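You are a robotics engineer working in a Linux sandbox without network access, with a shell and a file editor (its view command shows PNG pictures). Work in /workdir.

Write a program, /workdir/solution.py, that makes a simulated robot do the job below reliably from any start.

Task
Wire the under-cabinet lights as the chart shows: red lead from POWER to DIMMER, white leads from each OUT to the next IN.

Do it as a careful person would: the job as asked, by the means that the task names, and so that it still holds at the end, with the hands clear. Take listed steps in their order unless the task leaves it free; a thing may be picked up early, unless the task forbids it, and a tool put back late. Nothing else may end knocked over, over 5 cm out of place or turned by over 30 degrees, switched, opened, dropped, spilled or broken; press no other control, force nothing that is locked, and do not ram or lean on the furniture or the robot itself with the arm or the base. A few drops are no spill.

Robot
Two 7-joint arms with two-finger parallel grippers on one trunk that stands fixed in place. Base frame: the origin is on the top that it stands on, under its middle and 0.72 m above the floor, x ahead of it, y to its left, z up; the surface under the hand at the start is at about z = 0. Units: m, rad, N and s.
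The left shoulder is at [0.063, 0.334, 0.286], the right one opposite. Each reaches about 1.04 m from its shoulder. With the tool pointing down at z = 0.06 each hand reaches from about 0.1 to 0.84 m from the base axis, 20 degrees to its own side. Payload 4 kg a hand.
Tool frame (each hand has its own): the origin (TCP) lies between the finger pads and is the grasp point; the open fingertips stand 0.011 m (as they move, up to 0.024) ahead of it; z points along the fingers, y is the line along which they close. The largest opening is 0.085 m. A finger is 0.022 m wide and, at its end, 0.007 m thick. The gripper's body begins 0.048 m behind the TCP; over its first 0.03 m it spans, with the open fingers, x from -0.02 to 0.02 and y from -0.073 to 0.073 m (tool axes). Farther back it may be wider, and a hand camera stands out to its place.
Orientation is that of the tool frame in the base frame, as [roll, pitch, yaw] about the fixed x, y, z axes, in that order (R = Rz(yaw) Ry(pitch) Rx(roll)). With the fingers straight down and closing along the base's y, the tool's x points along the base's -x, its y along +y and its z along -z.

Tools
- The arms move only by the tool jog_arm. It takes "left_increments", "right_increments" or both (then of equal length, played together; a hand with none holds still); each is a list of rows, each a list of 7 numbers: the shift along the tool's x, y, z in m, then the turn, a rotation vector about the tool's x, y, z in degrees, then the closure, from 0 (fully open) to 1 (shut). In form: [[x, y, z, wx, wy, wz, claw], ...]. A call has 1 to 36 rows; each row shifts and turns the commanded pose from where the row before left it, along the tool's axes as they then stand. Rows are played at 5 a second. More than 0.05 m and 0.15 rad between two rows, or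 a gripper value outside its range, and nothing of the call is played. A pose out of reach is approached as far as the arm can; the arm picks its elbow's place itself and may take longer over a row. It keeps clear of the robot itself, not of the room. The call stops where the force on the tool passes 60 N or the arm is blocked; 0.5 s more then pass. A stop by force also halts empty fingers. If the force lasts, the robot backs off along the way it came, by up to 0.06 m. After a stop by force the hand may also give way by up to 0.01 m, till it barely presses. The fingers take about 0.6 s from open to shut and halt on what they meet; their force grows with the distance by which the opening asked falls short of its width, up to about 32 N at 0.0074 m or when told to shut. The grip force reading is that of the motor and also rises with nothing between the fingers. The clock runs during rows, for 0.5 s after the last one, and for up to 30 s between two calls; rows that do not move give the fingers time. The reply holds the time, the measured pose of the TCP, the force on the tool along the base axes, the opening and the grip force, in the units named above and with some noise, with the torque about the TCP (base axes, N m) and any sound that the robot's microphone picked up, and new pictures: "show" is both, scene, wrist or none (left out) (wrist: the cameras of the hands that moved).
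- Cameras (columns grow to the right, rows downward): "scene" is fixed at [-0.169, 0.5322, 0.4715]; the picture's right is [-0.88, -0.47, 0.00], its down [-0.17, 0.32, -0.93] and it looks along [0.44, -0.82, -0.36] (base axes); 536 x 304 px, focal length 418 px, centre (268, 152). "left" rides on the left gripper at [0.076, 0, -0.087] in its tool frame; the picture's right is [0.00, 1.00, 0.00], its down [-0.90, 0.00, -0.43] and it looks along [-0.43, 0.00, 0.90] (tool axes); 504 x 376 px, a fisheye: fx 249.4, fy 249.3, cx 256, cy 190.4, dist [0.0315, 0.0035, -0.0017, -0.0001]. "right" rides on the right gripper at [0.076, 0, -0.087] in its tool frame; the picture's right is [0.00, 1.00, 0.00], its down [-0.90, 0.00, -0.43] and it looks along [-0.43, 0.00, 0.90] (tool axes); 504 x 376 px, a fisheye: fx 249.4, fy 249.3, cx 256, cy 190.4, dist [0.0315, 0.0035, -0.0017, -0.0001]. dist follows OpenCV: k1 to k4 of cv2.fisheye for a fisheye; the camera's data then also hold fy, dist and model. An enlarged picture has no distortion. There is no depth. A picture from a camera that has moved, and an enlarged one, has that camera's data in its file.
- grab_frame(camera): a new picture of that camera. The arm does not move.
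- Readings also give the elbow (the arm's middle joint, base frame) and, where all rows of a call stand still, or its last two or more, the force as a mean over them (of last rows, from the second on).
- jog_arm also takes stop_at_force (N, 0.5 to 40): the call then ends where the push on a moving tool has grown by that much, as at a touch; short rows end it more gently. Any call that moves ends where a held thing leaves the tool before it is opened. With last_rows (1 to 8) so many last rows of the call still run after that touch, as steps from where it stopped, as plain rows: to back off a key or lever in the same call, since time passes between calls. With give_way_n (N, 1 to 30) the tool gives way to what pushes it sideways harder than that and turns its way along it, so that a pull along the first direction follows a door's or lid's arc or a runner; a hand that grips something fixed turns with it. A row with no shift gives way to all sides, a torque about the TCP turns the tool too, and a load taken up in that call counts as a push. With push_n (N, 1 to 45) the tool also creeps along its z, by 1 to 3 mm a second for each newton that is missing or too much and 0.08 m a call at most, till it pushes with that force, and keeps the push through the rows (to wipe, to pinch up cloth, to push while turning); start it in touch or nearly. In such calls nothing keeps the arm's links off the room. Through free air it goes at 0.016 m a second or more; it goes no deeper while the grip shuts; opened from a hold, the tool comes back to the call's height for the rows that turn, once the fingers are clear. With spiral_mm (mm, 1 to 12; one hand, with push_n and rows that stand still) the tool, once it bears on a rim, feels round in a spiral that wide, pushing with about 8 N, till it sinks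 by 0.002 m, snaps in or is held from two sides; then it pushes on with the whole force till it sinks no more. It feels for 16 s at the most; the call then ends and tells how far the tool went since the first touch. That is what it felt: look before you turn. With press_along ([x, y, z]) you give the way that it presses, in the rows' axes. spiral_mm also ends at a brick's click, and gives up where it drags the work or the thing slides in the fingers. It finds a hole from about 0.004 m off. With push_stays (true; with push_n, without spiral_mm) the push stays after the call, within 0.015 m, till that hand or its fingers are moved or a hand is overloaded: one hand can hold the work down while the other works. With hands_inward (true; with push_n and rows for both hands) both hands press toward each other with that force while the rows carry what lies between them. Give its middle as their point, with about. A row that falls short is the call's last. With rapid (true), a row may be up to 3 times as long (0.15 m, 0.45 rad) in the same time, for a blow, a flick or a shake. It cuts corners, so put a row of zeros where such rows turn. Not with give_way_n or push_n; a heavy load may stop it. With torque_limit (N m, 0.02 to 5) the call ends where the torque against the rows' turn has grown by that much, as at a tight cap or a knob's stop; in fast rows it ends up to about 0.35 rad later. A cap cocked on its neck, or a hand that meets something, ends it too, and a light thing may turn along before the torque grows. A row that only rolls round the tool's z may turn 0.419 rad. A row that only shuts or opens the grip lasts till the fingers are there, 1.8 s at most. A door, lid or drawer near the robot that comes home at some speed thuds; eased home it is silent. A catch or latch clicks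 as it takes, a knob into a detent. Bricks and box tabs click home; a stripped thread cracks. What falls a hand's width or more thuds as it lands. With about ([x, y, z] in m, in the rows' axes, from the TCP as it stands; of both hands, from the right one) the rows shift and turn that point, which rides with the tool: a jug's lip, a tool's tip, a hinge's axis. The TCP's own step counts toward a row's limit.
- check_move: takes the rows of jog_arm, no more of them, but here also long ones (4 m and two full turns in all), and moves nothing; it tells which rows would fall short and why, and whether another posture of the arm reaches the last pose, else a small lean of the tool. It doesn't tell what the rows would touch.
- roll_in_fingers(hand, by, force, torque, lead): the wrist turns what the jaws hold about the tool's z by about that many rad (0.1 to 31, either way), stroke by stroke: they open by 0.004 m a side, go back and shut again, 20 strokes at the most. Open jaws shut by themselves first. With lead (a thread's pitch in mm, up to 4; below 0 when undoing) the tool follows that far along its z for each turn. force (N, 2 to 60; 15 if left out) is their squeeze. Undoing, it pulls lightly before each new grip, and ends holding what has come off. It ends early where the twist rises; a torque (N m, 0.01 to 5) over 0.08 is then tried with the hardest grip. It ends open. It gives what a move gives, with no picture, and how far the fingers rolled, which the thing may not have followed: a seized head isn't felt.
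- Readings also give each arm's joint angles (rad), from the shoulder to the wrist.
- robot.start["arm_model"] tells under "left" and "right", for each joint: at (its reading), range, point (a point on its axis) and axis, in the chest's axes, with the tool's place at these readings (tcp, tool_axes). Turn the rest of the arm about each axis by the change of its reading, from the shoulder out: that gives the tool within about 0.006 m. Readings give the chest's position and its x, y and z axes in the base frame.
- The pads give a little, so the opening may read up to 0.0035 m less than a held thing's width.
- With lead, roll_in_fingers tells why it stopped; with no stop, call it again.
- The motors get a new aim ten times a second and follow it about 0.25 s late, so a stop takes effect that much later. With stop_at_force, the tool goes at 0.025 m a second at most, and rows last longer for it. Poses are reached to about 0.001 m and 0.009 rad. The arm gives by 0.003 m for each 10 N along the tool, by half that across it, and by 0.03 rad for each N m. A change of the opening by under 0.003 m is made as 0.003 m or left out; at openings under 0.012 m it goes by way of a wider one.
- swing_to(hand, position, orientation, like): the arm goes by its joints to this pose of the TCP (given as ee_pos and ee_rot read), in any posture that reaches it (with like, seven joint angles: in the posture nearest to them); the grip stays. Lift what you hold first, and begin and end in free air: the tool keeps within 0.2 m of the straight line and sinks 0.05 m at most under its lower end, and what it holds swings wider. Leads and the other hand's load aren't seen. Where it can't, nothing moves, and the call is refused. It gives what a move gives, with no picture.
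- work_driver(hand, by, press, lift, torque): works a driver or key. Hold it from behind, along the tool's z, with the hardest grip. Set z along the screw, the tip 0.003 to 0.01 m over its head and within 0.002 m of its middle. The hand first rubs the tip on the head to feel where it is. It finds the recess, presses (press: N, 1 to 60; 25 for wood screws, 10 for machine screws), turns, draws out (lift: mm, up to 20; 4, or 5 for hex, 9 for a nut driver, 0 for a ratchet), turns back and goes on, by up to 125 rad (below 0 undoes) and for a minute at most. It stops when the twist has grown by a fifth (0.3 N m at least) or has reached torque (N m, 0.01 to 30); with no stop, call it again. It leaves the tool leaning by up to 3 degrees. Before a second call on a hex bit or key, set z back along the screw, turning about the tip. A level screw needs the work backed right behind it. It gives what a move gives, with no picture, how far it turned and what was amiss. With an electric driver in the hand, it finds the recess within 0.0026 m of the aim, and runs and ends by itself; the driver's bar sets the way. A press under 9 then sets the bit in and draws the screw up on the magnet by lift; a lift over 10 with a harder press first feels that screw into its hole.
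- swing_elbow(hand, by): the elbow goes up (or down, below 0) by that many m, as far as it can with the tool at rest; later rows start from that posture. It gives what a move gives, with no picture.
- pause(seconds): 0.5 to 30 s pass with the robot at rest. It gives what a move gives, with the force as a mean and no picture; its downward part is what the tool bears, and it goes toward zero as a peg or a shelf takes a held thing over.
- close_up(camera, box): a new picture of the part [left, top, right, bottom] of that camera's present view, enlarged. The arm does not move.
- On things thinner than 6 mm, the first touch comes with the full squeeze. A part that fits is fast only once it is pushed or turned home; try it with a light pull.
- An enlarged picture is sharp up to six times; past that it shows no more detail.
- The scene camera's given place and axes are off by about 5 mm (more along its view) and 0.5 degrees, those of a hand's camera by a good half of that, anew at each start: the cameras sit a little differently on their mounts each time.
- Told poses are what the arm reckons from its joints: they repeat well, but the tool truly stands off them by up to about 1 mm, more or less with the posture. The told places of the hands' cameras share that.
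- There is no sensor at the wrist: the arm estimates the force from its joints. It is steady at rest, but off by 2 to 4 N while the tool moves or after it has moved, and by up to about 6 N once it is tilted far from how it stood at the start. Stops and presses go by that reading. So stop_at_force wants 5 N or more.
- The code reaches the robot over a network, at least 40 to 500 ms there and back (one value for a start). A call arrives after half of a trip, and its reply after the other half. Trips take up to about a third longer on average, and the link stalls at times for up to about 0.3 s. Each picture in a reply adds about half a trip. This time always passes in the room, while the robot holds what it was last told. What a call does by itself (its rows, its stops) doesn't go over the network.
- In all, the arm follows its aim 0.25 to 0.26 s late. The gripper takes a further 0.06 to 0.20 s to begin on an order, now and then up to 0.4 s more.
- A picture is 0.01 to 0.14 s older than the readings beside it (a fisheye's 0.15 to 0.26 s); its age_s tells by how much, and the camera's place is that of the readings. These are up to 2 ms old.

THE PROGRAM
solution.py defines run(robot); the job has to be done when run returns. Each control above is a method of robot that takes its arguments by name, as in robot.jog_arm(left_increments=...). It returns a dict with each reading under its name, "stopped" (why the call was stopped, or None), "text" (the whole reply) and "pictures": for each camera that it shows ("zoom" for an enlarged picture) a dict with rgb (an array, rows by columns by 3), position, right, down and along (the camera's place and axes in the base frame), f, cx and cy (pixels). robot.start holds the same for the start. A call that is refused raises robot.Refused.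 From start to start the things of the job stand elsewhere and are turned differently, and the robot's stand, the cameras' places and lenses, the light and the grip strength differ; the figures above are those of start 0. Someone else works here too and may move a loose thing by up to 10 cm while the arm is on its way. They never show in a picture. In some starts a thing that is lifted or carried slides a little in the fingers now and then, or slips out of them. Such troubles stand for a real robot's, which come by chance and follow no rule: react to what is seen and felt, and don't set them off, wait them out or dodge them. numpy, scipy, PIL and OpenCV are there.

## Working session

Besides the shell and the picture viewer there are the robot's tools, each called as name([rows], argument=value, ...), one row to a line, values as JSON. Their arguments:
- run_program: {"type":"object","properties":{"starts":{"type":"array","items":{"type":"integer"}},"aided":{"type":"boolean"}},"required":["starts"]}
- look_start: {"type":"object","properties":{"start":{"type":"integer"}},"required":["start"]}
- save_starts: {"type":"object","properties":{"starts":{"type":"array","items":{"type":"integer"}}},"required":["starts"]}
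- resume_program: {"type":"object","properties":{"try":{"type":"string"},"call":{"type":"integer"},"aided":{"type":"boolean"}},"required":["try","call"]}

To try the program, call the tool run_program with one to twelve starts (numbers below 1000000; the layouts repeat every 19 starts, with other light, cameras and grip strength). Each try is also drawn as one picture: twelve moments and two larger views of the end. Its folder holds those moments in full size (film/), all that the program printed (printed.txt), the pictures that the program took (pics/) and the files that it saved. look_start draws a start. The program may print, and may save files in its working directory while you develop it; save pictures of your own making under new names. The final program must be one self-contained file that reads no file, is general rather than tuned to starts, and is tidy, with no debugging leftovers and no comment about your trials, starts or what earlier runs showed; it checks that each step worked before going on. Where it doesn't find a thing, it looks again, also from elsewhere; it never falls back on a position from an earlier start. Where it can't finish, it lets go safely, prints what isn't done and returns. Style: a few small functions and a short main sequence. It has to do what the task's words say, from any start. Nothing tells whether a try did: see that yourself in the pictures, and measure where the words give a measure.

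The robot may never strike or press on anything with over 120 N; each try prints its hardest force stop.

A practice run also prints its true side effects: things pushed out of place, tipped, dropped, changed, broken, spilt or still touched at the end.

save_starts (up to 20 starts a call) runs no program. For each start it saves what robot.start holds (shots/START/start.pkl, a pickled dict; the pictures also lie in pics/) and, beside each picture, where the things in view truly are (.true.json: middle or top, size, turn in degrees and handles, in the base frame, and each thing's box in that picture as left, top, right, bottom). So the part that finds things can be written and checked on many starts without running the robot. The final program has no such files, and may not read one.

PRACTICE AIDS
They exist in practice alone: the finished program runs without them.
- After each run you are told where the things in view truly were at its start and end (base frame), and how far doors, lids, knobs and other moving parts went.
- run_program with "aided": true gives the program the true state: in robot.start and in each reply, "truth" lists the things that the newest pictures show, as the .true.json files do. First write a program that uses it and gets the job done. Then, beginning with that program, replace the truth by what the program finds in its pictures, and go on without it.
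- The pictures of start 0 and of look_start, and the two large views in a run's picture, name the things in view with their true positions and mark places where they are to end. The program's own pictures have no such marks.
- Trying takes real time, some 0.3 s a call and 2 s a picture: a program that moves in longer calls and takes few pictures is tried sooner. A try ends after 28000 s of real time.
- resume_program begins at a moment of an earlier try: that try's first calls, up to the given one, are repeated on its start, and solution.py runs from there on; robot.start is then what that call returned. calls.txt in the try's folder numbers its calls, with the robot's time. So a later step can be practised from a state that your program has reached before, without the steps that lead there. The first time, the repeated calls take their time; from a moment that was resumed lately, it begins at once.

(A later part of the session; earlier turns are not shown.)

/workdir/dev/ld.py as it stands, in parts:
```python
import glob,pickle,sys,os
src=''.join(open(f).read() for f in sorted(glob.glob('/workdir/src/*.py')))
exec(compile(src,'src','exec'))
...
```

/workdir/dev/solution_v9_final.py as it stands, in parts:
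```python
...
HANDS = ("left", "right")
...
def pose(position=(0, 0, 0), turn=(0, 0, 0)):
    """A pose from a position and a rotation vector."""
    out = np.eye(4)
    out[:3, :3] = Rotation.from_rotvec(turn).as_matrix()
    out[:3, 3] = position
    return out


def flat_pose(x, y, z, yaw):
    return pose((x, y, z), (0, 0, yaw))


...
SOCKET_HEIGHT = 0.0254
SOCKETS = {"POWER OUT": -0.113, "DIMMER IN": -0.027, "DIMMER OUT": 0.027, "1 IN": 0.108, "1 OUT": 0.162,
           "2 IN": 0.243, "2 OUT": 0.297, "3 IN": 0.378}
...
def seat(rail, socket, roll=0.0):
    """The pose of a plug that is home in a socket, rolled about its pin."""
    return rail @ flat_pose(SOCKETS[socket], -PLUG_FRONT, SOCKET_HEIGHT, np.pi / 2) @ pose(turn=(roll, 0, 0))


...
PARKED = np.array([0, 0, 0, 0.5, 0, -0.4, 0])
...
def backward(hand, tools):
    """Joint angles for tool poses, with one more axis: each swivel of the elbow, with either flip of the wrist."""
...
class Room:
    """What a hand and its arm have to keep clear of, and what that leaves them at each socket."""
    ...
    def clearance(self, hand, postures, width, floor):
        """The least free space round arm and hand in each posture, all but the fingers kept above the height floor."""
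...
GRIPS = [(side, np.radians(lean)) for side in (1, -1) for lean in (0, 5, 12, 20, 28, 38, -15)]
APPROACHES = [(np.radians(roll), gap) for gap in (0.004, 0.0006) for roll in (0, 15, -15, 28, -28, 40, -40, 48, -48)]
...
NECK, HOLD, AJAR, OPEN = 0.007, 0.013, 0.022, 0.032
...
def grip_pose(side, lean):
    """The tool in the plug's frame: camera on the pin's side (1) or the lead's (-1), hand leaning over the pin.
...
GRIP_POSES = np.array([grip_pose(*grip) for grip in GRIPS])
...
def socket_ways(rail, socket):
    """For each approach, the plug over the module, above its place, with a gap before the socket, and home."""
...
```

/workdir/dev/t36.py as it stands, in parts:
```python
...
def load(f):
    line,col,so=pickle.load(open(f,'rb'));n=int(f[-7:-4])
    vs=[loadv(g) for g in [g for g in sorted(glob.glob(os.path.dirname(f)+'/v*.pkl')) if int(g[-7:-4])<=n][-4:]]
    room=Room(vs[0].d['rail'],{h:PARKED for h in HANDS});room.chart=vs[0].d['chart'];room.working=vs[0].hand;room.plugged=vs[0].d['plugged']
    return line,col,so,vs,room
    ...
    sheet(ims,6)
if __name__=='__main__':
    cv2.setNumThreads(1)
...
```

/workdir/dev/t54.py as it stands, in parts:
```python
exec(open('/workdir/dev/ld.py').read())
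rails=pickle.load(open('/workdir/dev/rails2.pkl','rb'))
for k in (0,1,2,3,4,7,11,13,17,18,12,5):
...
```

```bash
cd /workdir; cmp solution.py dev/solution_v9_final.py; cat runs/060_start266/printed.txt; cat src/d_body.py; ls runs/060_start266 runs/060_start266/pics | head -30; ls -d runs/*_start{0,19,38,57,76,95,114,133,152,171,190,209,228,247,266} 2>/dev/null
```

```text
not done: the white lead from 1 OUT to 2 IN


# ---------------------------------------------------------------- the arms and the room that they need

SHOULDER = {"left": np.array([0.06, 0.33, 0.286]), "right": np.array([0.06, -0.33, 0.286])}
SENSE = {"left": np.array([-1, 1, 1, 1, 1, 1, 1]), "right": np.array([1, 1, -1, 1, -1, 1, -1])}
TRUNK_FOOT = (0, 0, 0), (0, 0, 0.035), 0.05
BRACKET = (-0.12, -0.032, 0.085), (0.062, 0.032, 0.11)
UPPER_ARM, FOREARM, HAND = 0.421, 0.314, 0.3095
LOWEST = np.array([-2.9, -1.0, -2.9, 0.35, -2.9, -1.98, -2.9])
HIGHEST = np.array([2.9, 1.9, 2.9, 2.505, 2.9, 1.98, 2.9])
EFFORT = np.array([1, 1, 0.7, 1, 0.5, 0.6, 0.3])
PARKED = np.array([0, 0, 0, 0.5, 0, -0.4, 0])
SWIVELS = np.array([0, 0.2, -0.2, 0.45, -0.45, 0.75, -0.75])
ABOUT_FACE = np.diag([-1.0, -1, 1])


def euler(axes, angles):
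    return Rotation.from_euler(axes, angles).as_matrix()


def forward(hand, postures):
    """Elbow, wrist and tool pose for each row of joint angles."""
    angles = np.atleast_2d(postures) * SENSE[hand]
    upper = euler("ZYZ", angles[:, :3])
    lower = upper @ euler("Y", angles[:, 3:4])
    elbow = SHOULDER[hand] + UPPER_ARM * upper[:, :, 2]
    wrist = elbow + FOREARM * lower[:, :, 2]
    tool = np.tile(np.eye(4), (len(angles), 1, 1))
    tool[:, :3, :3] = lower @ euler("ZYZ", angles[:, 4:]) @ ABOUT_FACE
    tool[:, :3, 3] = wrist + HAND * tool[:, :3, 2]
    return elbow, wrist, tool


def ball_joint(turn, flipped):
    """The z-y-z angles of rotations, with the middle angle below zero where flipped."""
    sign = np.where(flipped, -1, 1)
    return np.stack([np.arctan2(sign * turn[..., 1, 2], sign * turn[..., 0, 2]),
                     sign * np.arccos(np.clip(turn[..., 2, 2], -1, 1)),
                     np.arctan2(sign * turn[..., 2, 1], -sign * turn[..., 2, 0])], axis=-1)


def backward(hand, tools):
    """Joint angles for tool poses, with one more axis: each swivel of the elbow, with either flip of the wrist."""
    tools = np.asarray(tools)[..., None, :, :]
    reach = tools[..., :3, 3] - HAND * tools[..., :3, 2] - SHOULDER[hand]
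    span, along = length(reach)[..., None], unit(reach)
    side = unit(np.cross((0, 0, 1), along))
    axis = np.cos(SWIVELS)[:, None] * side + np.sin(SWIVELS)[:, None] * np.cross(along, side)
    rise = np.arccos(np.clip((UPPER_ARM ** 2 + span ** 2 - FOREARM ** 2) / (2 * UPPER_ARM * span), -1, 1))
    first = np.cos(rise) * along + np.sin(rise) * np.cross(along, axis)
    second = unit(reach - UPPER_ARM * first)
    upper, lower = (np.stack([np.cross(axis, link), axis, link], axis=-1) for link in (first, second))
    shoulder = ball_joint(upper, upper[..., 2, 0] > 0)
    bend = np.arccos(np.clip((first * second).sum(-1, keepdims=True), -1, 1))
    turn = lower.swapaxes(-1, -2) @ tools[..., :3, :3] @ ABOUT_FACE
    flips = [np.concatenate([shoulder, bend, ball_joint(turn, flip)], axis=-1) for flip in (False, True)]
    return np.concatenate(flips, axis=-2) * SENSE[hand]


def hand_balls(width):
    """Balls (x, y, z, radius) in the tool frame that cover the hand, with more to spare away from the tips."""
    tip, pad = finger_tip(width), width / 2
    half = [(x, pad + 0.0035, tip - z, 0.0035) for x in (-0.0078, 0.0078) for z in (0.0032, 0.009, 0.015)]
    half += [(x, pad + 0.0065, tip - z, 0.0065) for x in (-0.005, 0.005) for z in (0.022, 0.03, 0.038)]
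    half += [(x, pad + y, tip - z, 0.012) for x in (-0.008, 0.008) for y, z in ((0.011, 0.052), (0.027, 0.066))]
    half += [(0, 0.046 + 0.1 * width, -0.067, 0.022), (0, 0.018, -0.066, 0.026), (0.064, 0.024, -0.152, 0.032)]
    middle = [(0, 0, -0.105, 0.048), (0, 0, -0.15, 0.052), (0, 0, -0.2, 0.054), (0, 0, -0.25, 0.056),
              (-0.04, 0, -0.098, 0.028), (-0.04, 0, -0.12, 0.028), (0.085, 0, -0.098, 0.03), (0.055, 0, -0.112, 0.022)]
    return np.vstack([half, np.multiply(half, (1, -1, 1, 1)), middle])


def guarded_points(width):
    """The points of the hand that the robot's own guard keeps away from the arms' columns and the trunk's foot."""
    tip, pad = finger_tip(width), width / 2
    half = [(x, *rest) for x in (-0.008, 0.008)
            for rest in ((pad + 0.0046, tip - 0.004), (pad + 0.026, tip - 0.05), (0.056 + 0.12 * width, -0.066))]
    half += [(-0.048, 0.013, -0.086), (-0.048, 0.013, -0.1)]
    return np.vstack([half, np.multiply(half, (1, -1, 1))])


def box_distance(points, low, high):
    outside = np.abs(points - np.add(low, high) / 2) - np.subtract(high, low) / 2
    return length(np.maximum(outside, 0))


def rod_distance(points, a, b, radius):
    offset, span = points - a, np.subtract(b, a)
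    share = np.clip(np.einsum("...i,...i", offset, span) / length(span) ** 2, 0, 1)
    return length(offset - share[..., None] * span) - radius


def hull_distance(points):
    """To the hulls of the arms' columns and of the trunk's foot, which are rounded toward the bench."""
    column = rod_distance(np.abs(points - (0.0643, 0, 0)), (0, 0.3326, 0.052), (0, 0.3326, 0.3), 0.0515)
    return np.minimum(column, length(points - TRUNK_FOOT[1]) - 0.0475)


def behind_robot(eye, points):
    """Whether the trunk's foot, its bracket or an arm's column stands between an eye above them and the points."""
    low, high = (points + (eye - points) * np.clip((z - points[:, 2:]) / (eye[2] - points[:, 2:]), 0, 1)
                 for z in (0.035, 0.1))
    columns = [rod_distance(top[:2], points[:, :2], eye[:2], 0.046) for top in SHOULDER.values()]
    foot = (np.minimum(length(low[:, :2]), length(points[:, :2])) < 0.05) & (points[:, 2] < 0.035)
    return foot | (np.min(columns, axis=0) < 0) | (box_distance(high, *BRACKET) == 0)


class Room:
    """What a hand and its arm have to keep clear of, and what that leaves them at each socket."""

    def __init__(self, rail, postures):
        self.rail, self.postures = rail, postures
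        self.chart = None
        self.plugged = set()
        self.working = None
        self.puts, self.lays = {}, {}

    def fixture_distance(self, points):
        """To the rail with its modules, the chart and the wall."""
        local = apply(inverse(self.rail), points)
        gap = BENCH[1][1] - local[..., 1]
        low = local[..., 2] < 0.16
        if low.any():
            gap[low] = np.min([gap[low]] + [box_distance(local[low], *box) for box in RAIL_BOXES], axis=0)
        if self.chart is None:
            return np.minimum(gap, box_distance(local, (-0.3, 0.17, 0), (0.6, BENCH[1][1], CHART_HEIGHT)))
        x, y, z = np.moveaxis(apply(inverse(self.chart), points), -1, 0)
        front = (CHART_LEAN * z - CHART_HEIGHT * y) / np.hypot(CHART_LEAN, CHART_HEIGHT)
        return np.minimum(gap, np.max([front, np.abs(x) - CHART_WIDTH / 2, y - CHART_DEPTH, z - CHART_HEIGHT], axis=0))

    def robot_distance(self, points, hand):
        """To the trunk, both arms' columns, and the other arm."""
        other = HANDS[hand == "left"]
        elbow, wrist, tool = (part[0] for part in forward(other, self.postures[other]))
        rods = [TRUNK_FOOT, ((-0.01, 0, 0.1), (-0.18, 0, 0.85), 0.028), ((-0.17, 0, 0.86), (-0.09, 0, 0.84), 0.075),
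                (SHOULDER[other], elbow, 0.075), (elbow, wrist, 0.07), (wrist, tool[:3, 3], 0.11)]
        for top in SHOULDER.values():
            rods += [(top * (1, 1, 0), top, 0.046), (top, top + (0, 0, 0.01), 0.068)]
        return np.min([rod_distance(points, *rod) for rod in rods]
                      + [box_distance(points, *BRACKET)], axis=0)

    def distance(self, points, hand):
        return np.minimum(self.fixture_distance(points), self.robot_distance(points, hand))

    def clearance(self, hand, postures, width, floor):
        """The least free space round arm and hand in each posture, all but the fingers kept above the height floor."""
        shape, postures = np.shape(postures)[:-1], np.reshape(postures, (-1, 7))
        result = np.full(len(postures), -1.0)
        within = np.all((postures > LOWEST) & (postures < HIGHEST), axis=1)
        if within.any():
            elbow, wrist, tool = forward(hand, postures[within])
            balls = hand_balls(width)
            points, guarded = (local @ tool[:, :3, :3].swapaxes(1, 2) + tool[:, None, :3, 3]
                               for local in (balls[:, :3], guarded_points(width)))
            guard = hull_distance(guarded) - 0.011
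            own = rod_distance(points, SHOULDER[hand], elbow[:, None], 0.055)
            steps = np.linspace(0, 1, 6)[:, None]
            links = np.concatenate([elbow[:, None] + 0.5 * steps * (SHOULDER[hand] - elbow)[:, None],
                                    wrist[:, None] + steps * (elbow - wrist)[:, None]], axis=1)
            around = np.minimum(self.distance(points, hand), own) - balls[:, 3]
            above = np.where(balls[:, 3] > 0.007, points[..., 2] - balls[:, 3] - floor, 1)
            result[within] = np.hstack([around, above, guard, self.distance(links, hand) - 0.068]).min(1)
        return result.reshape(shape)
runs/060_start266:
calls.txt
film
film.png
pics
printed.txt
solution.py

runs/060_start266/pics:
000_left.json
000_left.png
000_right.json
000_right.png
000_scene.json
000_scene.png
004_left.json
004_left.png
006_right.json
006_right.png
010_left.json
010_left.png
013_right.json
013_right.png
028_right.json
028_right.png
032_right.json
032_right.png
036_right.json
036_right.png
040_right.json
runs/006_start0
runs/018_start0
runs/020_start0
runs/030_start0
runs/031_start0
runs/032_start0
runs/034_start19
runs/039_start38
runs/040_start57
runs/044_start190
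runs/047_start209
runs/049_start228
runs/050_start247
runs/060_start266
```

View /workdir/runs/060_start266/film.png

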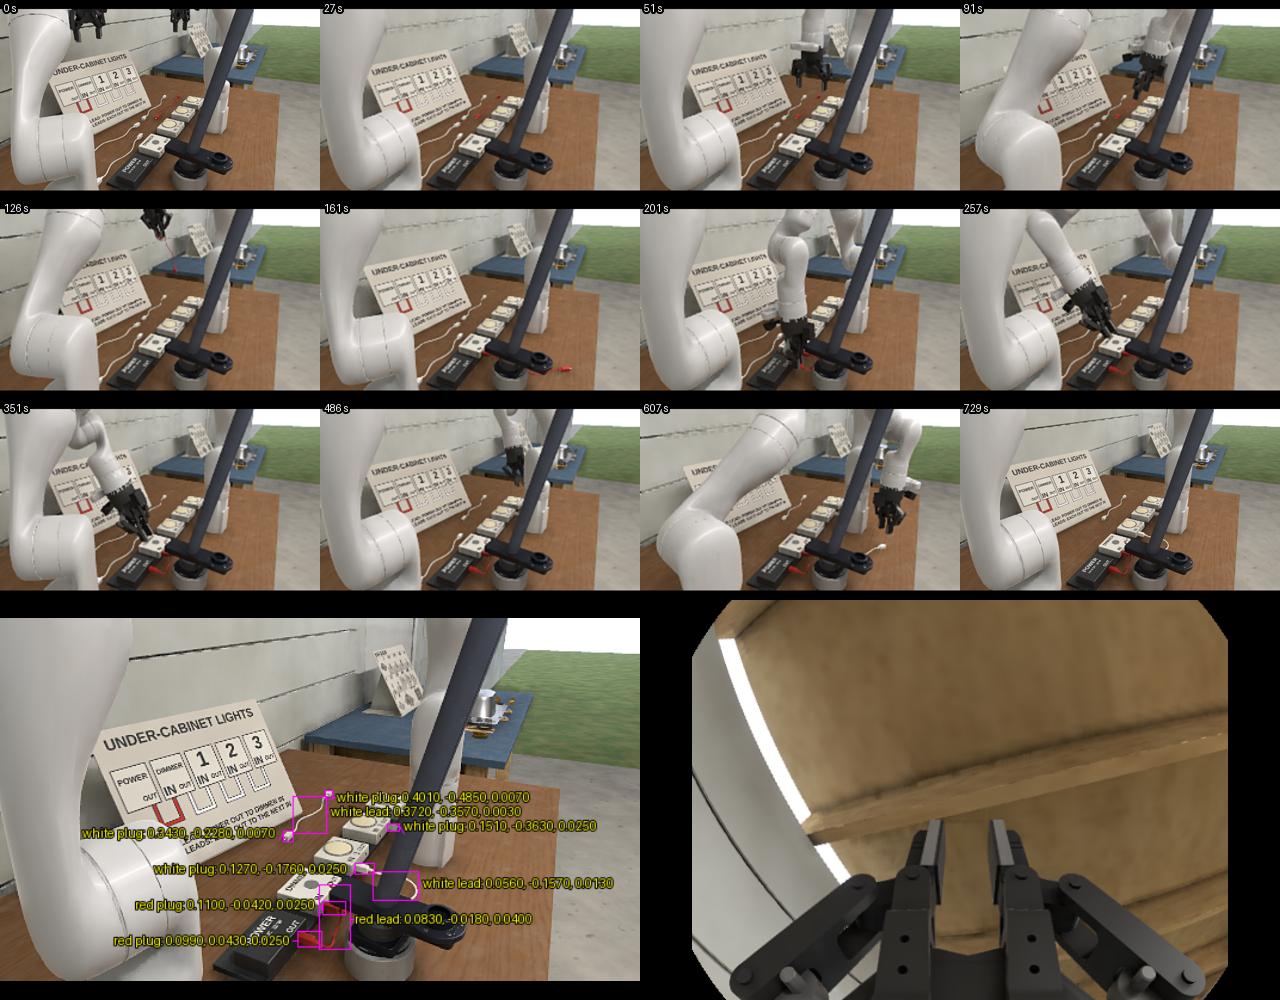

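```bash
cd /workdir; cat > dev/t60.py <<'E'
import pickle, sys, glob
exec(''.join(open(f).read() for f in sorted(glob.glob('/workdir/src/*.py'))))
ENDS={0:{'POWER OUT':(99,43),'DIMMER IN':(110,-42),'DIMMER OUT':(117,-96),'1 IN':(127,-176),'2 OUT':(151,-363),'3 IN':(162,-444)},
2:{'POWER OUT':(118,-.5),'DIMMER IN':(125,-86),'DIMMER OUT':(130,-140),'1 IN':(136,-220.5),'1 OUT':(141,-274.5),'2 IN':(147,-355),'2 OUT':(152,-409),'3 IN':(158,-489.5)},
1:{'POWER OUT':(149,30),'DIMMER IN':(150,-56),'DIMMER OUT':(152,-110),'1 IN':(153,-191),'1 OUT':(154,-245),'2 IN':(155,-325),'2 OUT':(156,-379),'3 IN':(158,-460)},
11:{'POWER OUT':(127,92),'DIMMER IN':(133,6),'DIMMER OUT':(136,-48),'1 IN':(142,-129),'1 OUT':(145,-182),'2 IN':(150,-263),'2 OUT':(154,-318),'3 IN':(159,-399)},
4:{'POWER OUT':(59,96),'DIMMER IN':(113,28),'DIMMER OUT':(146,-14),'1 IN':(196,-78),'1 OUT':(230,-120),'2 IN':(279,-184),'2 OUT':(313,-226),'3 IN':(363,-290)},
7:{'POWER OUT':(98,28),'DIMMER IN':(154,-37),'3 IN':(420,-343),'2 OUT':(367,-282)},
6:{'POWER OUT':(157,59),'DIMMER IN':(151,-27),'DIMMER OUT':(147,-80),'1 IN':(140,-161)}}
rails=pickle.load(open('/workdir/dev/rails2.pkl','rb'))
def true_rail(l):
    e=ENDS[l]; f=lambda x: np.concatenate([seat(rails[l]@flat_pose(x[0],x[1],0,x[2]),s)[:2,3]-np.array(p)/1e3 for s,p in e.items()])
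    x=least_squares(f,np.zeros(3)).x
    r=rails[l]@flat_pose(x[0],x[1],0,x[2]); r[2,3]=0
    return r
def mk(rail):
    room=Room(rail,{h:PARKED for h in HANDS}); room.chart=rail@flat_pose(0.135,0.28,0,0); return room
def gaps(room,hand,socket,floor=0.021):
    ways=socket_ways(room.rail,socket)@GRIP_POSES[:,None,None]
    p=backward(hand,ways).swapaxes(-2,-3)
    return room.clearance(hand,p,HOLD,floor)
if __name__=='__main__':
  for l in ENDS:
    for s in SOCKETS:
        out=[]
        for dv in (0,-0.001,-0.002):
            room=mk(true_rail(l)@pose((0,dv,0)))
            for h in HANDS:
                g=gaps(room,h,s); m=g.min(-1); k=np.unravel_index(m.argmax(),m.shape)
                out.append((dv,h,m.max(),k,g[k],(m>0).any(-1).sum()))
            if dv==0 and max(o[2] for o in out)>0.0029: break
        else:
            for dv,h,m,k,g,n in out: print(l,s,dv,h,'%.1f'%(m*1e3),'side %d lean %d'%(GRIPS[k[0]][0],round(np.degrees(GRIPS[k[0]][1]))),'roll %d gap %s'%(round(np.degrees(APPROACHES[k[1]][0])),APPROACHES[k[1]][1]),(g*1e3).round(1),n)
E
time python dev/t60.py; for r in 034_start19 039_start38 040_start57 044_start190 047_start209; do grep -h "plug_in.*2 IN" runs/$r/log.txt | cut -c1-150; done
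```

```text
0 POWER OUT 0 left 2.1 side 1 lean 5 roll 0 gap 0.004 [36.7  8.   4.   2.1] 17
0 POWER OUT 0 right 2.8 side 1 lean 0 roll -15 gap 0.0006 [35.3  6.7  2.8  2.9] 27
0 POWER OUT -0.001 left 2.1 side 1 lean 5 roll 0 gap 0.004 [35.7  7.1  3.3  2.1] 17
0 POWER OUT -0.001 right 2.1 side 1 lean 5 roll 0 gap 0.004 [35.7  7.1  3.3  2.1] 27
0 POWER OUT -0.002 left 2.1 side 1 lean 5 roll 0 gap 0.004 [34.7  6.1  2.7  2.1] 17
0 POWER OUT -0.002 right 2.1 side 1 lean 5 roll 0 gap 0.004 [34.7  6.1  2.7  2.1] 27
0 2 IN 0 left 0.6 side 1 lean 0 roll -40 gap 0.0006 [20.1  0.6  2.5  1.9] 2
0 2 IN 0 right -1.3 side -1 lean 12 roll -40 gap 0.0006 [20.5 -1.3  1.1 -0.3] 0
0 2 IN -0.001 left -0.4 side 1 lean 0 roll -40 gap 0.0006 [19.6 -0.4  1.5  1.9] 0
0 2 IN -0.001 right -2.3 side -1 lean 12 roll -40 gap 0.0006 [19.5 -2.3  0.2 -0.3] 0
0 2 IN -0.002 left -1.4 side 1 lean 0 roll -40 gap 0.0006 [19.1 -1.4  0.6  1.9] 0
0 2 IN -0.002 right -3.3 side -1 lean 12 roll -40 gap 0.0006 [18.5 -3.3 -0.8 -0.3] 0
2 2 IN 0 left -2.9 side 1 lean 28 roll 0 gap 0.0006 [18.2 -2.9  0.2  1.9] 0
2 2 IN 0 right 1.5 side 1 lean 0 roll 40 gap 0.0006 [23.2  2.1  5.2  1.5] 6
2 2 IN -0.001 left -3.9 side 1 lean 28 roll 0 gap 0.0006 [17.2 -3.9 -0.7  1.9] 0
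2 2 IN -0.001 right 1.1 side 1 lean 0 roll 40 gap 0.0006 [22.2  1.1  4.3  1.5] 6
2 2 IN -0.002 left -4.8 side 1 lean 28 roll 0 gap 0.0006 [16.3 -4.8 -1.6  1.9] 0
2 2 IN -0.002 right 0.2 side 1 lean 0 roll 40 gap 0.0006 [21.2  0.2  3.4  1.5] 2
1 2 IN 0 left 2.3 side 1 lean 20 roll 0 gap 0.0006 [21.3  4.8  4.8  2.3] 28
1 2 IN 0 right 1.8 side -1 lean 38 roll 0 gap 0.0006 [17.   2.9  5.   1.8] 6
1 2 IN -0.001 left 2.3 side 1 lean 20 roll 0 gap 0.0006 [20.4  3.9  3.9  2.3] 28
1 2 IN -0.001 right 1.8 side 1 lean 38 roll 0 gap 0.0006 [23.7  1.9  4.1  1.8] 6
1 2 IN -0.002 left 2.3 side 1 lean 20 roll 0 gap 0.0006 [19.5  2.9  2.9  2.3] 23
1 2 IN -0.002 right 0.9 side 1 lean 38 roll 0 gap 0.0006 [22.7  0.9  3.1  1.8] 4
11 2 OUT 0 left 2.3 side 1 lean 20 roll 0 gap 0.0006 [20.6  3.7  3.7  2.3] 21
11 2 OUT 0 right 1.8 side 1 lean 38 roll 0 gap 0.0006 [23.7  1.8  4.   1.8] 6
11 2 OUT -0.001 left 2.3 side 1 lean 20 roll 0 gap 0.0006 [19.7  2.7  2.7  2.3] 17
11 2 OUT -0.001 right 0.8 side 1 lean 38 roll 0 gap 0.0006 [22.7  0.8  3.1  1.8] 4
11 2 OUT -0.002 left 1.7 side 1 lean 28 roll 0 gap 0.0006 [23.6  1.7  4.6  1.9] 14
11 2 OUT -0.002 right 0.6 side 1 lean 28 roll 28 gap 0.0006 [23.7  2.   5.3  0.6] 2
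6 2 IN 0 left -7.7 side 1 lean -15 roll -48 gap 0.0006 [10.8 -7.7 -4.5  3.2] 0
6 2 IN 0 right -7.7 side 1 lean -15 roll -48 gap 0.0006 [10.8 -7.7 -4.5  3.2] 0
6 2 IN -0.001 left -8.4 side 1 lean -15 roll -48 gap 0.0006 [ 9.9 -8.4 -5.3  2.4] 0
6 2 IN -0.001 right -8.4 side 1 lean -15 roll -48 gap 0.0006 [ 9.9 -8.4 -5.3  2.4] 0
6 2 IN -0.002 left -9.2 side 1 lean -15 roll -48 gap 0.0006 [ 9.1 -9.2 -6.   1.6] 0
6 2 IN -0.002 right -9.2 side 1 lean -15 roll -48 gap 0.0006 [ 9.1 -9.2 -6.   1.6] 0
6 2 OUT 0 left -17.3 side 1 lean 5 roll -48 gap 0.0006 [  2.1 -17.3 -15.9  -8.4] 0
6 2 OUT 0 right -19.1 side 1 lean 0 roll 48 gap 0.0006 [  2.8 -19.1 -15.   -5.9] 0
6 2 OUT -0.001 left -18.2 side 1 lean 5 roll -48 gap 0.0006 [  1.1 -18.2 -16.9  -8.4] 0
6 2 OUT -0.001 right -20.1 side 1 lean 0 roll 48 gap 0.0006 [  1.8 -20.1 -15.9  -6.8] 0
6 2 OUT -0.002 left -19.1 side 1 lean 5 roll -48 gap 0.0006 [  0.1 -19.1 -17.9  -8.4] 0
6 2 OUT -0.002 right -21.0 side 1 lean 12 roll -48 gap 0.0006 [ -1.3 -21.  -16.3  -9.4] 0
>> plug_in [4.1 left 2 IN side1 lean0 roll-40 gap0.0006 plug(u0.0493 v-0.2366 z0.0065 h-138 p-0)]
>> plug_in [4.5 left 2 IN side1 lean0 roll-40 gap0.0006 plug(u0.0517 v-0.2393 z0.0066 h-135 p-0)]
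>> plug_in [4.5 left 2 IN side1 lean0 roll-40 gap0.0006 plug(u0.0510 v-0.2376 z0.0065 h-138 p-0)]
>> plug_in [4.4 left 2 IN side1 lean0 roll-40 gap0.0006 plug(u0.0500 v-0.2362 z0.0066 h-138 p-0)]
>> plug_in [4.3 left 2 IN side-1 lean0 roll-40 gap0.0006 plug(u0.0755 v-0.1528 z0.0077 h151 p8)]
real	0m39.086s
user	0m36.947s
sys	0m2.126s
```

```bash
cd /workdir; cat > dev/t61.py <<'E'
import sys; sys.path.insert(0,'/workdir/dev')
from t60 import *
import t60
room=mk(true_rail(0))
leans=np.arange(-15,40,2.5); rolls=np.arange(-60,1,4)
t60.APPROACHES=[(np.radians(r),0.0006) for r in rolls]
for hand in HANDS:
  for side in (1,-1):
    t60.GRIP_POSES=np.array([grip_pose(side,np.radians(l)) for l in leans])
    g=gaps(room,hand,'2 IN',0.033).min(-1).max(-1)
    print(hand,side,'   ',' '.join('%5d'%r for r in rolls))
    for l,row in zip(leans,g):
        if row.max()>-0.003: print('%10.1f'%l,' '.join('%5.1f'%(v*1e3) if v>-0.009 else '    .' for v in row))
E
python dev/t61.py; ls dev/*.py | tr '\n' ' '; grep -l "short by" dev/*.py
```

```text
left 1       -60   -56   -52   -48   -44   -40   -36   -32   -28   -24   -20   -16   -12    -8    -4     0
      -7.5     .     .     .  -7.2  -3.0  -6.1  -8.5     .     .     .     .     .     .     .     .     .
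      -5.0     .     .     .  -7.2  -0.6  -2.6  -4.9  -6.3     .     .     .     .     .     .     .     .
      -2.5     .     .     .  -7.3  -0.7   0.6  -1.3  -3.9     .     .     .     .     .     .     .     .
       0.0     .     .     .  -7.6  -1.9   0.6   0.5  -1.5  -7.7     .     .     .     .     .     .     .
       2.5     .     .     .  -7.5  -3.3   0.4   0.4   0.4  -4.6     .     .     .     .     .     .     .
       5.0     .     .     .     .  -4.0  -0.1  -0.1  -0.1  -1.6  -7.7     .     .     .     .     .     .
       7.5     .     .     .     .  -5.0  -0.5  -0.6  -0.6  -0.6  -4.5     .     .     .     .     .     .
      10.0     .     .     .     .  -5.6  -1.0  -1.0  -1.1  -1.1  -1.1  -6.7     .     .     .     .     .
      12.5     .     .     .     .  -5.9  -1.4  -1.4  -1.5  -1.5  -1.5  -3.0  -7.9     .     .     .     .
      15.0     .     .     .     .  -6.2  -1.8  -1.8  -1.9  -1.9  -2.0  -2.0  -4.0  -8.0     .     .     .
      17.5     .     .     .     .  -8.6  -3.5  -2.2  -2.3  -2.3  -2.4  -2.4  -2.4  -3.8  -6.6  -8.3  -8.8
      20.0     .     .     .     .     .  -5.5  -2.6  -2.6  -2.7  -2.8  -2.8  -2.8  -2.8  -2.9  -3.9  -4.3
      22.5     .     .     .     .     .  -7.2  -2.9  -3.0  -3.1  -3.1  -3.2  -3.2  -3.2  -3.3  -3.3  -3.3
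left -1       -60   -56   -52   -48   -44   -40   -36   -32   -28   -24   -20   -16   -12    -8    -4     0
      -7.5     .     .     .  -7.2  -3.0  -6.1  -8.5     .     .     .     .     .     .     .     .     .
      -5.0     .     .     .  -7.2  -0.6  -2.6  -4.9     .     .     .     .     .     .     .     .     .
      -2.5     .     .     .  -7.3  -0.7   0.6  -2.0     .     .     .     .     .     .     .     .     .
       0.0     .     .     .  -7.6  -1.9   0.6   0.3     .     .     .     .     .     .     .     .     .
       2.5     .     .     .  -7.5  -3.3   0.4   0.4  -8.1     .     .     .     .     .     .     .     .
       5.0     .     .     .     .  -4.0  -0.1  -0.1  -4.7     .     .     .     .     .     .     .     .
       7.5     .     .     .     .  -5.0  -0.5  -0.6  -0.9     .     .     .     .     .     .     .     .
      10.0     .     .     .     .  -5.6  -1.0  -1.0  -1.1  -7.0     .     .     .     .     .     .     .
      12.5     .     .     .     .  -5.9  -1.4  -1.4  -1.5  -2.3     .     .     .     .     .     .     .
      15.0     .     .     .     .  -6.2  -1.8  -1.8  -1.9  -1.9  -8.0     .     .     .     .     .     .
      17.5     .     .     .     .  -8.6  -3.5  -2.2  -2.3  -2.3  -5.2     .     .     .     .     .     .
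      20.0     .     .     .     .     .  -5.5  -2.6  -2.6  -2.7  -2.8     .     .     .     .     .     .
      22.5     .     .     .     .     .  -7.2  -2.9  -3.0  -3.1  -3.1  -6.9     .     .     .     .     .
right 1       -60   -56   -52   -48   -44   -40   -36   -32   -28   -24   -20   -16   -12    -8    -4     0
      10.0     .     .     .     .  -5.6  -1.0     .     .     .     .     .     .     .     .     .     .
      12.5     .     .     .     .  -5.9  -1.4     .     .     .     .     .     .     .     .     .     .
      15.0     .     .     .     .  -6.2  -1.8  -1.8     .     .     .     .     .     .     .     .     .
      17.5     .     .     .     .  -8.6  -3.5  -2.2     .     .     .     .     .     .     .     .     .
      20.0     .     .     .     .     .  -5.5  -2.6  -2.6     .     .     .     .     .     .     .     .
      22.5     .     .     .     .     .  -7.2  -2.9  -3.0     .     .     .     .     .     .     .     .
right -1       -60   -56   -52   -48   -44   -40   -36   -32   -28   -24   -20   -16   -12    -8    -4     0
      10.0     .     .     .     .  -5.6  -1.0     .     .     .     .     .     .     .     .     .     .
      12.5     .     .     .     .  -5.9  -1.4     .     .     .     .     .     .     .     .     .     .
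      15.0     .     .     .     .  -6.2  -1.8  -1.8     .     .     .     .     .     .     .     .     .
      17.5     .     .     .     .  -8.6  -3.5  -2.2     .     .     .     .     .     .     .     .     .
      20.0     .     .     .     .     .  -5.5  -2.6  -2.6     .     .     .     .     .     .     .     .
      22.5     .     .     .     .     .  -7.2  -2.9  -3.0     .     .     .     .     .     .     .     .
dev/all0.py dev/ed.py dev/geo.py dev/kin.py dev/ld.py dev/lib0.py dev/lib1.py dev/meas.py dev/mkx.py dev/mont.py dev/revive.py dev/sheet.py dev/sl.py dev/solution_v9_final.py dev/sv.py dev/t1.py dev/t10.py dev/t11.py dev/t12.py dev/t13.py dev/t14.py dev/t15.py dev/t16.py dev/t17.py dev/t18.py dev/t19.py dev/t2.py dev/t20.py dev/t21.py dev/t22.py dev/t23.py dev/t24.py dev/t25.py dev/t26.py dev/t27.py dev/t28.py dev/t29.py dev/t3.py dev/t30.py dev/t31.py dev/t32.py dev/t33.py dev/t34.py dev/t35.py dev/t36.py dev/t37.py dev/t38.py dev/t39.py dev/t4.py dev/t40.py dev/t41.py dev/t42.py dev/t43.py dev/t44.py dev/t5.py dev/t50.py dev/t51.py dev/t52.py dev/t53.py dev/t54.py dev/t55.py dev/t6.py dev/t60.py dev/t61.py dev/t7.py dev/t8.py dev/t9.py dev/top.py dev/trace.py dev/traced.py dev/x.py dev/x1.py dev/x2.py dev/x3.py dev/x4.py dev/x5.py dev/x_drop.py dev/xpress.py dev/xtake.py dev/t20.py
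dev/t23.py
```

```bash
cd /workdir; for r in 039_start38 040_start57 044_start190; do grep -A14 "plug_in.*2 IN" runs/$r/log.txt | cut -c1-260; echo; done; cat dev/trace.py | head -120
```

```text
>> plug_in [4.5 left 2 IN side1 lean0 roll-40 gap0.0006 plug(u0.0517 v-0.2393 z0.0066 h-135 p-0)]
230 t465 jog l 3 {} [0.1347, -0.2982, 0.0603] [1.47, 0.79, 0.02, 1.91, -0.0, -0.26, -1.59] [1.7, 3.1, 2.0] 0.0133 
231 t466 jog l 5 {'stop_at_force': 10} [0.1343, -0.2983, 0.0543] [1.48, 0.81, 0.03, 1.91, -0.02, -0.28, -1.58] [0.9, 2.1, 0.7] 0.0133 stopped in row 5 (left hand): the force on the tool changed by as much as was asked; the commanded pose now lies on the row's 
232 t468 jog l 3 {'stop_at_force': 10} [0.1345, -0.2982, 0.0543] [1.47, 0.8, 0.02, 1.91, -0.02, -0.26, -1.57] [0.6, 3.8, 1.9] 0.0133 stopped in row 3 (left hand): the force on the tool changed by as much as was asked; the commanded pose now lies on the row's l
233 t469 jog l 3 {'stop_at_force': 10} [0.1344, -0.2981, 0.0543] [1.47, 0.8, 0.01, 1.91, -0.03, -0.27, -1.56] [0.3, 4.2, 1.6] 0.0133 stopped in row 3 (left hand): the force on the tool changed by as much as was asked; the commanded pose now lies on the row's l
234 t470 jog l 1 {} [0.1316, -0.2983, 0.0574] [1.47, 0.8, 0.01, 1.9, -0.03, -0.25, -1.57] [3.7, 2.9, -3.3] 0.0133 
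235 t472 jog l 4 {'stop_at_force': 10} [0.1272, -0.3001, 0.0421] [1.47, 0.83, 0.0, 1.91, -0.03, -0.3, -1.56] [-1.8, 2.7, -0.8] 0.0133 
236 t473 jog l 1 {} [0.1292, -0.2995, 0.0398] [1.47, 0.84, 0.01, 1.91, -0.04, -0.3, -1.56] [-2.1, 2.0, -1.2] 0.0133 
   press from [-11.1  -0.3  -0.3  -1.9   0.2   1. ]
   press 245 -6.5:7 -5.3:10 -5.1:13 -4.4:15 -4.1:17 -3.4:19 0.6:19* 0.6:20* 0.6:5* pitch [9, 3, 7, 1, 6, 6, -1, 2, 8] end [ 0.6 -0.1 -0.6 -0.9  8.9  3.1] [-5.4  3.8 -1. ]
<< plug_in None cpu 0.1
>> let_go left
246 t486 jog l 2 {} [0.1413, -0.2974, 0.0403] [1.42, 0.84, -0.02, 1.92, -0.02, -0.32, -1.54] [-4.3, 3.8, -1.4] 0.0221 
247 t488 jog l 4 {} [0.1358, -0.2528, 0.0938] [1.41, 0.67, -0.04, 2.06, -0.03, -0.29, -1.52] [-2.5, 1.5, -2.1] 0.0221 
<< let_go None cpu 0.0

>> plug_in [4.5 left 2 IN side1 lean0 roll-40 gap0.0006 plug(u0.0510 v-0.2376 z0.0065 h-138 p-0)]
257 t516 jog l 3 {} [0.1329, -0.2989, 0.0606] [1.48, 0.79, 0.03, 1.91, -0.03, -0.25, -1.58] [2.5, -0.7, 2.6] 0.0127 
258 t518 jog l 5 {'stop_at_force': 10} [0.1328, -0.2994, 0.0561] [1.49, 0.8, 0.04, 1.91, -0.04, -0.28, -1.57] [3.2, 0.3, 1.7] 0.0127 stopped in row 4 (left hand): the force on the tool changed by as much as was asked; the commanded pose now lies on the row's l
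259 t519 jog l 4 {'stop_at_force': 10} [0.1304, -0.2989, 0.0533] [1.46, 0.81, 0.0, 1.91, -0.03, -0.27, -1.56] [-0.8, 0.0, -3.3] 0.0127 stopped in row 4 (left hand): the force on the tool changed by as much as was asked; the commanded pose now lies on the row's
260 t520 jog l 1 {} [0.1327, -0.2998, 0.063] [1.46, 0.79, 0.01, 1.9, -0.03, -0.25, -1.56] [1.7, -0.8, -2.5] 0.0127 
261 t523 jog l 5 {'stop_at_force': 10} [0.1306, -0.2983, 0.0409] [1.47, 0.84, 0.01, 1.91, -0.04, -0.3, -1.56] [1.8, -0.2, 0.1] 0.0127 stopped in row 5 (left hand): the force on the tool changed by as much as was asked; the commanded pose now lies on the row's 
262 t524 jog l 1 {'stop_at_force': 10} [0.1302, -0.2986, 0.0407] [1.48, 0.84, 0.02, 1.91, -0.05, -0.3, -1.56] [2.4, 2.9, 2.2] 0.0127 
263 t524 jog l 1 {} [0.1302, -0.2985, 0.0405] [1.48, 0.84, 0.02, 1.91, -0.05, -0.3, -1.55] [1.2, 5.0, 3.3] 0.0127 
   press from [-10.    0.1   1.1   2.   -3.4  -0.4]
   press 271 -7.5:5 -7.0:7 -5.8:9 -5.1:10 -3.4:11 -1.0:13* -0.9:15* -0.9:-1* pitch [4, 1, 1, -4, -2, -2, -1, -5] end [-0.9 -0.1  0.8  3.9 -5.3 -5.9] [1.1 0.  5.9]
<< plug_in None cpu 0.1
>> let_go left
272 t536 jog l 2 {} [0.1391, -0.2977, 0.0403] [1.46, 0.84, 0.01, 1.91, -0.04, -0.3, -1.53] [0.3, -1.6, -1.2] 0.0219 
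273 t538 jog l 4 {} [0.132, -0.2551, 0.0922] [1.44, 0.67, -0.02, 2.05, -0.05, -0.28, -1.52] [0.0, -1.8, -0.1] 0.0219 
<< let_go None cpu 0.0

>> plug_in [4.4 left 2 IN side1 lean0 roll-40 gap0.0006 plug(u0.0500 v-0.2362 z0.0066 h-138 p-0)]
240 t488 jog l 3 {} [0.1349, -0.2975, 0.06] [1.47, 0.79, 0.02, 1.91, 0.01, -0.24, -1.61] [2.0, 0.2, 0.5] 0.0132 
241 t490 jog l 5 {'stop_at_force': 10} [0.1328, -0.2987, 0.0545] [1.47, 0.8, 0.02, 1.91, 0.0, -0.27, -1.6] [-0.5, -0.4, -1.2] 0.0132 stopped in row 5 (left hand): the force on the tool changed by as much as was asked; the commanded pose now lies on the row's l
242 t491 jog l 3 {'stop_at_force': 10} [0.1306, -0.2977, 0.0402] [1.48, 0.83, 0.02, 1.91, -0.0, -0.29, -1.59] [0.7, -0.9, -0.9] 0.0132 
243 t492 jog l 1 {} [0.1315, -0.298, 0.0406] [1.47, 0.83, 0.02, 1.91, 0.0, -0.29, -1.59] [0.5, -0.2, -0.4] 0.0132 
   press from [-10.3  -0.2   0.7   1.9  -0.1  -1.9]
   press 250 -7.0:7 -5.9:9 -5.5:11 -4.9:13 -1.4:13* -0.6:14* -0.6:3* pitch [13, 8, 1, 0, 0, 4, 6] end [-0.6 -0.6 -0.5  2.   6.3 -1.8] [-2.9 -0.2 -4.2]
<< plug_in None cpu 0.0
>> let_go left
251 t501 jog l 2 {} [0.1416, -0.2974, 0.0406] [1.42, 0.84, -0.02, 1.9, 0.02, -0.29, -1.58] [-2.3, -1.1, -1.9] 0.0221 
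252 t502 jog l 4 {} [0.1365, -0.2526, 0.0943] [1.41, 0.66, -0.03, 2.05, 0.01, -0.26, -1.56] [-1.1, -2.7, -2.1] 0.0221 
<< let_go None cpu 0.0
>> finish_lead white
>> check_seats white
253 t508 swing l [0.1289, -0.1895, 0.1268] [1.44, 0.49, 0.0, 2.05, -0.01, 0.11, 0.01] dq 0.1 [-1.5, -0.2, -1.3] 0.0221 



# ================================================================ development tracing (not part of the final program)
import pickle as _pickle, time as _time, traceback as _traceback
np.set_printoptions(precision=4, suppress=True, linewidth=200)
_log = open("log.txt", "w", buffering=1)
_count = [0]


def _say(*a):
    print(*a, file=_log)


def _short(r):
    return " | ".join(l for l in r["text"].split("\n") if not l.startswith(("left", "right", "chest", "t:")))[:330]


_call = Worker.call


def _traced(self, name, **kw):
    try:
        r = _call(self, name, **kw)
    except Setback as e:
        _count[0] += 1
        _say(_count[0], "REFUSED", name, kw, e)
        raise
    _count[0] += 1
    h = kw.get("hand") or kw.get("camera") or ("left" if "left_increments" in kw else "right" if "right_increments" in kw else None)
    st = self.state
    if name in ("grab_frame", "close_up"):
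        p = r["pictures"]["zoom" if name == "close_up" else h]
        room = self.room
        _pickle.dump(dict(p=p, hand=h, st={k: v for k, v in st.items() if k not in ("pictures", "text")}, mount=self.mount[h],
                          rail=room and room.rail, chart=room and room.chart, plugged=room and set(room.plugged), step=list(_stack)),
                     open(f"v{_count[0]:03d}.pkl", "wb"))
        _say(_count[0], name, h)
    elif name == "swing_to":
        _say(_count[0], f"t{st['t']:.0f} swing", h[0], st[h + "_ee_pos"], np.round(kw["like"], 2).tolist(), "dq", round(float(np.abs(self.joints(h) - kw["like"]).max()), 2), st[h + "_wrist_force"], st[h + "_width"], _short(r))
    elif _quiet[0]:
        pass
    elif name == "jog_arm":
        _say(_count[0], f"t{st['t']:.0f} jog", h[0], len(kw[h + "_increments"]), {k: v for k, v in kw.items() if "incr" not in k and k != "press_along"}, st[h + "_ee_pos"], np.round(self.joints(h), 2).tolist(), st[h + "_wrist_force"], st[h + "_width"], _short(r))
    elif name != "pause":
        _say(_count[0], name, _short(r))
    return r


Worker.call = _traced
_stack = []


def _describe(x):
    if isinstance(x, Plan):
        g = x.grip
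        return f"[{x.cost:.1f} {x.hand} {x.socket} side{GRIPS[g][0]} lean{np.degrees(GRIPS[g][1]):.0f} roll{np.degrees(APPROACHES[x.approach][0]):.0f} gap{APPROACHES[x.approach][1]} plug{_describe(x.plug)}]"
    if isinstance(x, np.ndarray) and x.shape == (4, 4):
        if _worker and _worker[0].room and abs(x[2, 2] - 1) < 0.3:
            y = inverse(_worker[0].room.rail) @ x
            return f"(u{y[0, 3]:.4f} v{y[1, 3]:.4f} z{y[2, 3]:.4f} h{np.degrees(heading(y)):.0f} p{-np.degrees(np.arcsin(y[2, 0])):.0f})"
        return str(unpose(x))
    if isinstance(x, (list, tuple)):
        return "[" + " ".join(_describe(y) for y in x[:8]) + "]"
    if isinstance(x, float):
        return f"{x:.2f}"
    return str(x) if isinstance(x, (str, int, bool)) or x is None else "."


_worker = []


def _wrap(name):
    f = globals()[name]

    def g(*a, **k):
        if a and isinstance(a[0], Worker):
            _worker[:] = [a[0]]
        _stack.append(name)
        _say(">>", name, *[_describe(x) for x in a if isinstance(x, (Plan, str, int))])
        t = _time.process_time()
        try:
            out = f(*a, **k)
        except Setback as e:
            _say("!!", name, e)
            raise
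        finally:
            _stack.pop()
        _say("<<", name, _describe(out), f"cpu {_time.process_time() - t:.1f}")
        return out
    globals()[name] = g


for _name in TRACED:
    if _name in globals():
        _wrap(_name)
_adjust = adjust


def adjust(rail, sightings):
    place, mounts = _adjust(rail, sightings)
    _say("   adjust", place[:3, 3], round(np.degrees(heading(place)), 2), [(1000 * unpose(m)).round(1).tolist() for m in mounts.values()],
         "resid", [(1000 * unpose(inverse(place) @ t @ mounts[h] @ inverse(t) @ s)).round(1).tolist() for h, t, s, _ in sightings[-3:]])
    return place, mounts


_fit = fit_outline


def fit_outline(view, image, parts, guess, *a, **k):
    out = _fit(view, image, parts, guess, *a, **k)
    _say("   fit", "modules" if parts is MODULE_PARTS else "plug", round(float(out[2]), 2), (1000 * unpose(inverse(guess) @ out[0])).round(1).tolist(), "z", round(1000 * out[0][2, 3], 1), "pitch", round(-57.3 * out[0][2, 0], 1))
    return out


_is_seated = is_seated


def is_seated(*a):
    out = _is_seated(*a)
    _say("   seat", int(out))
```

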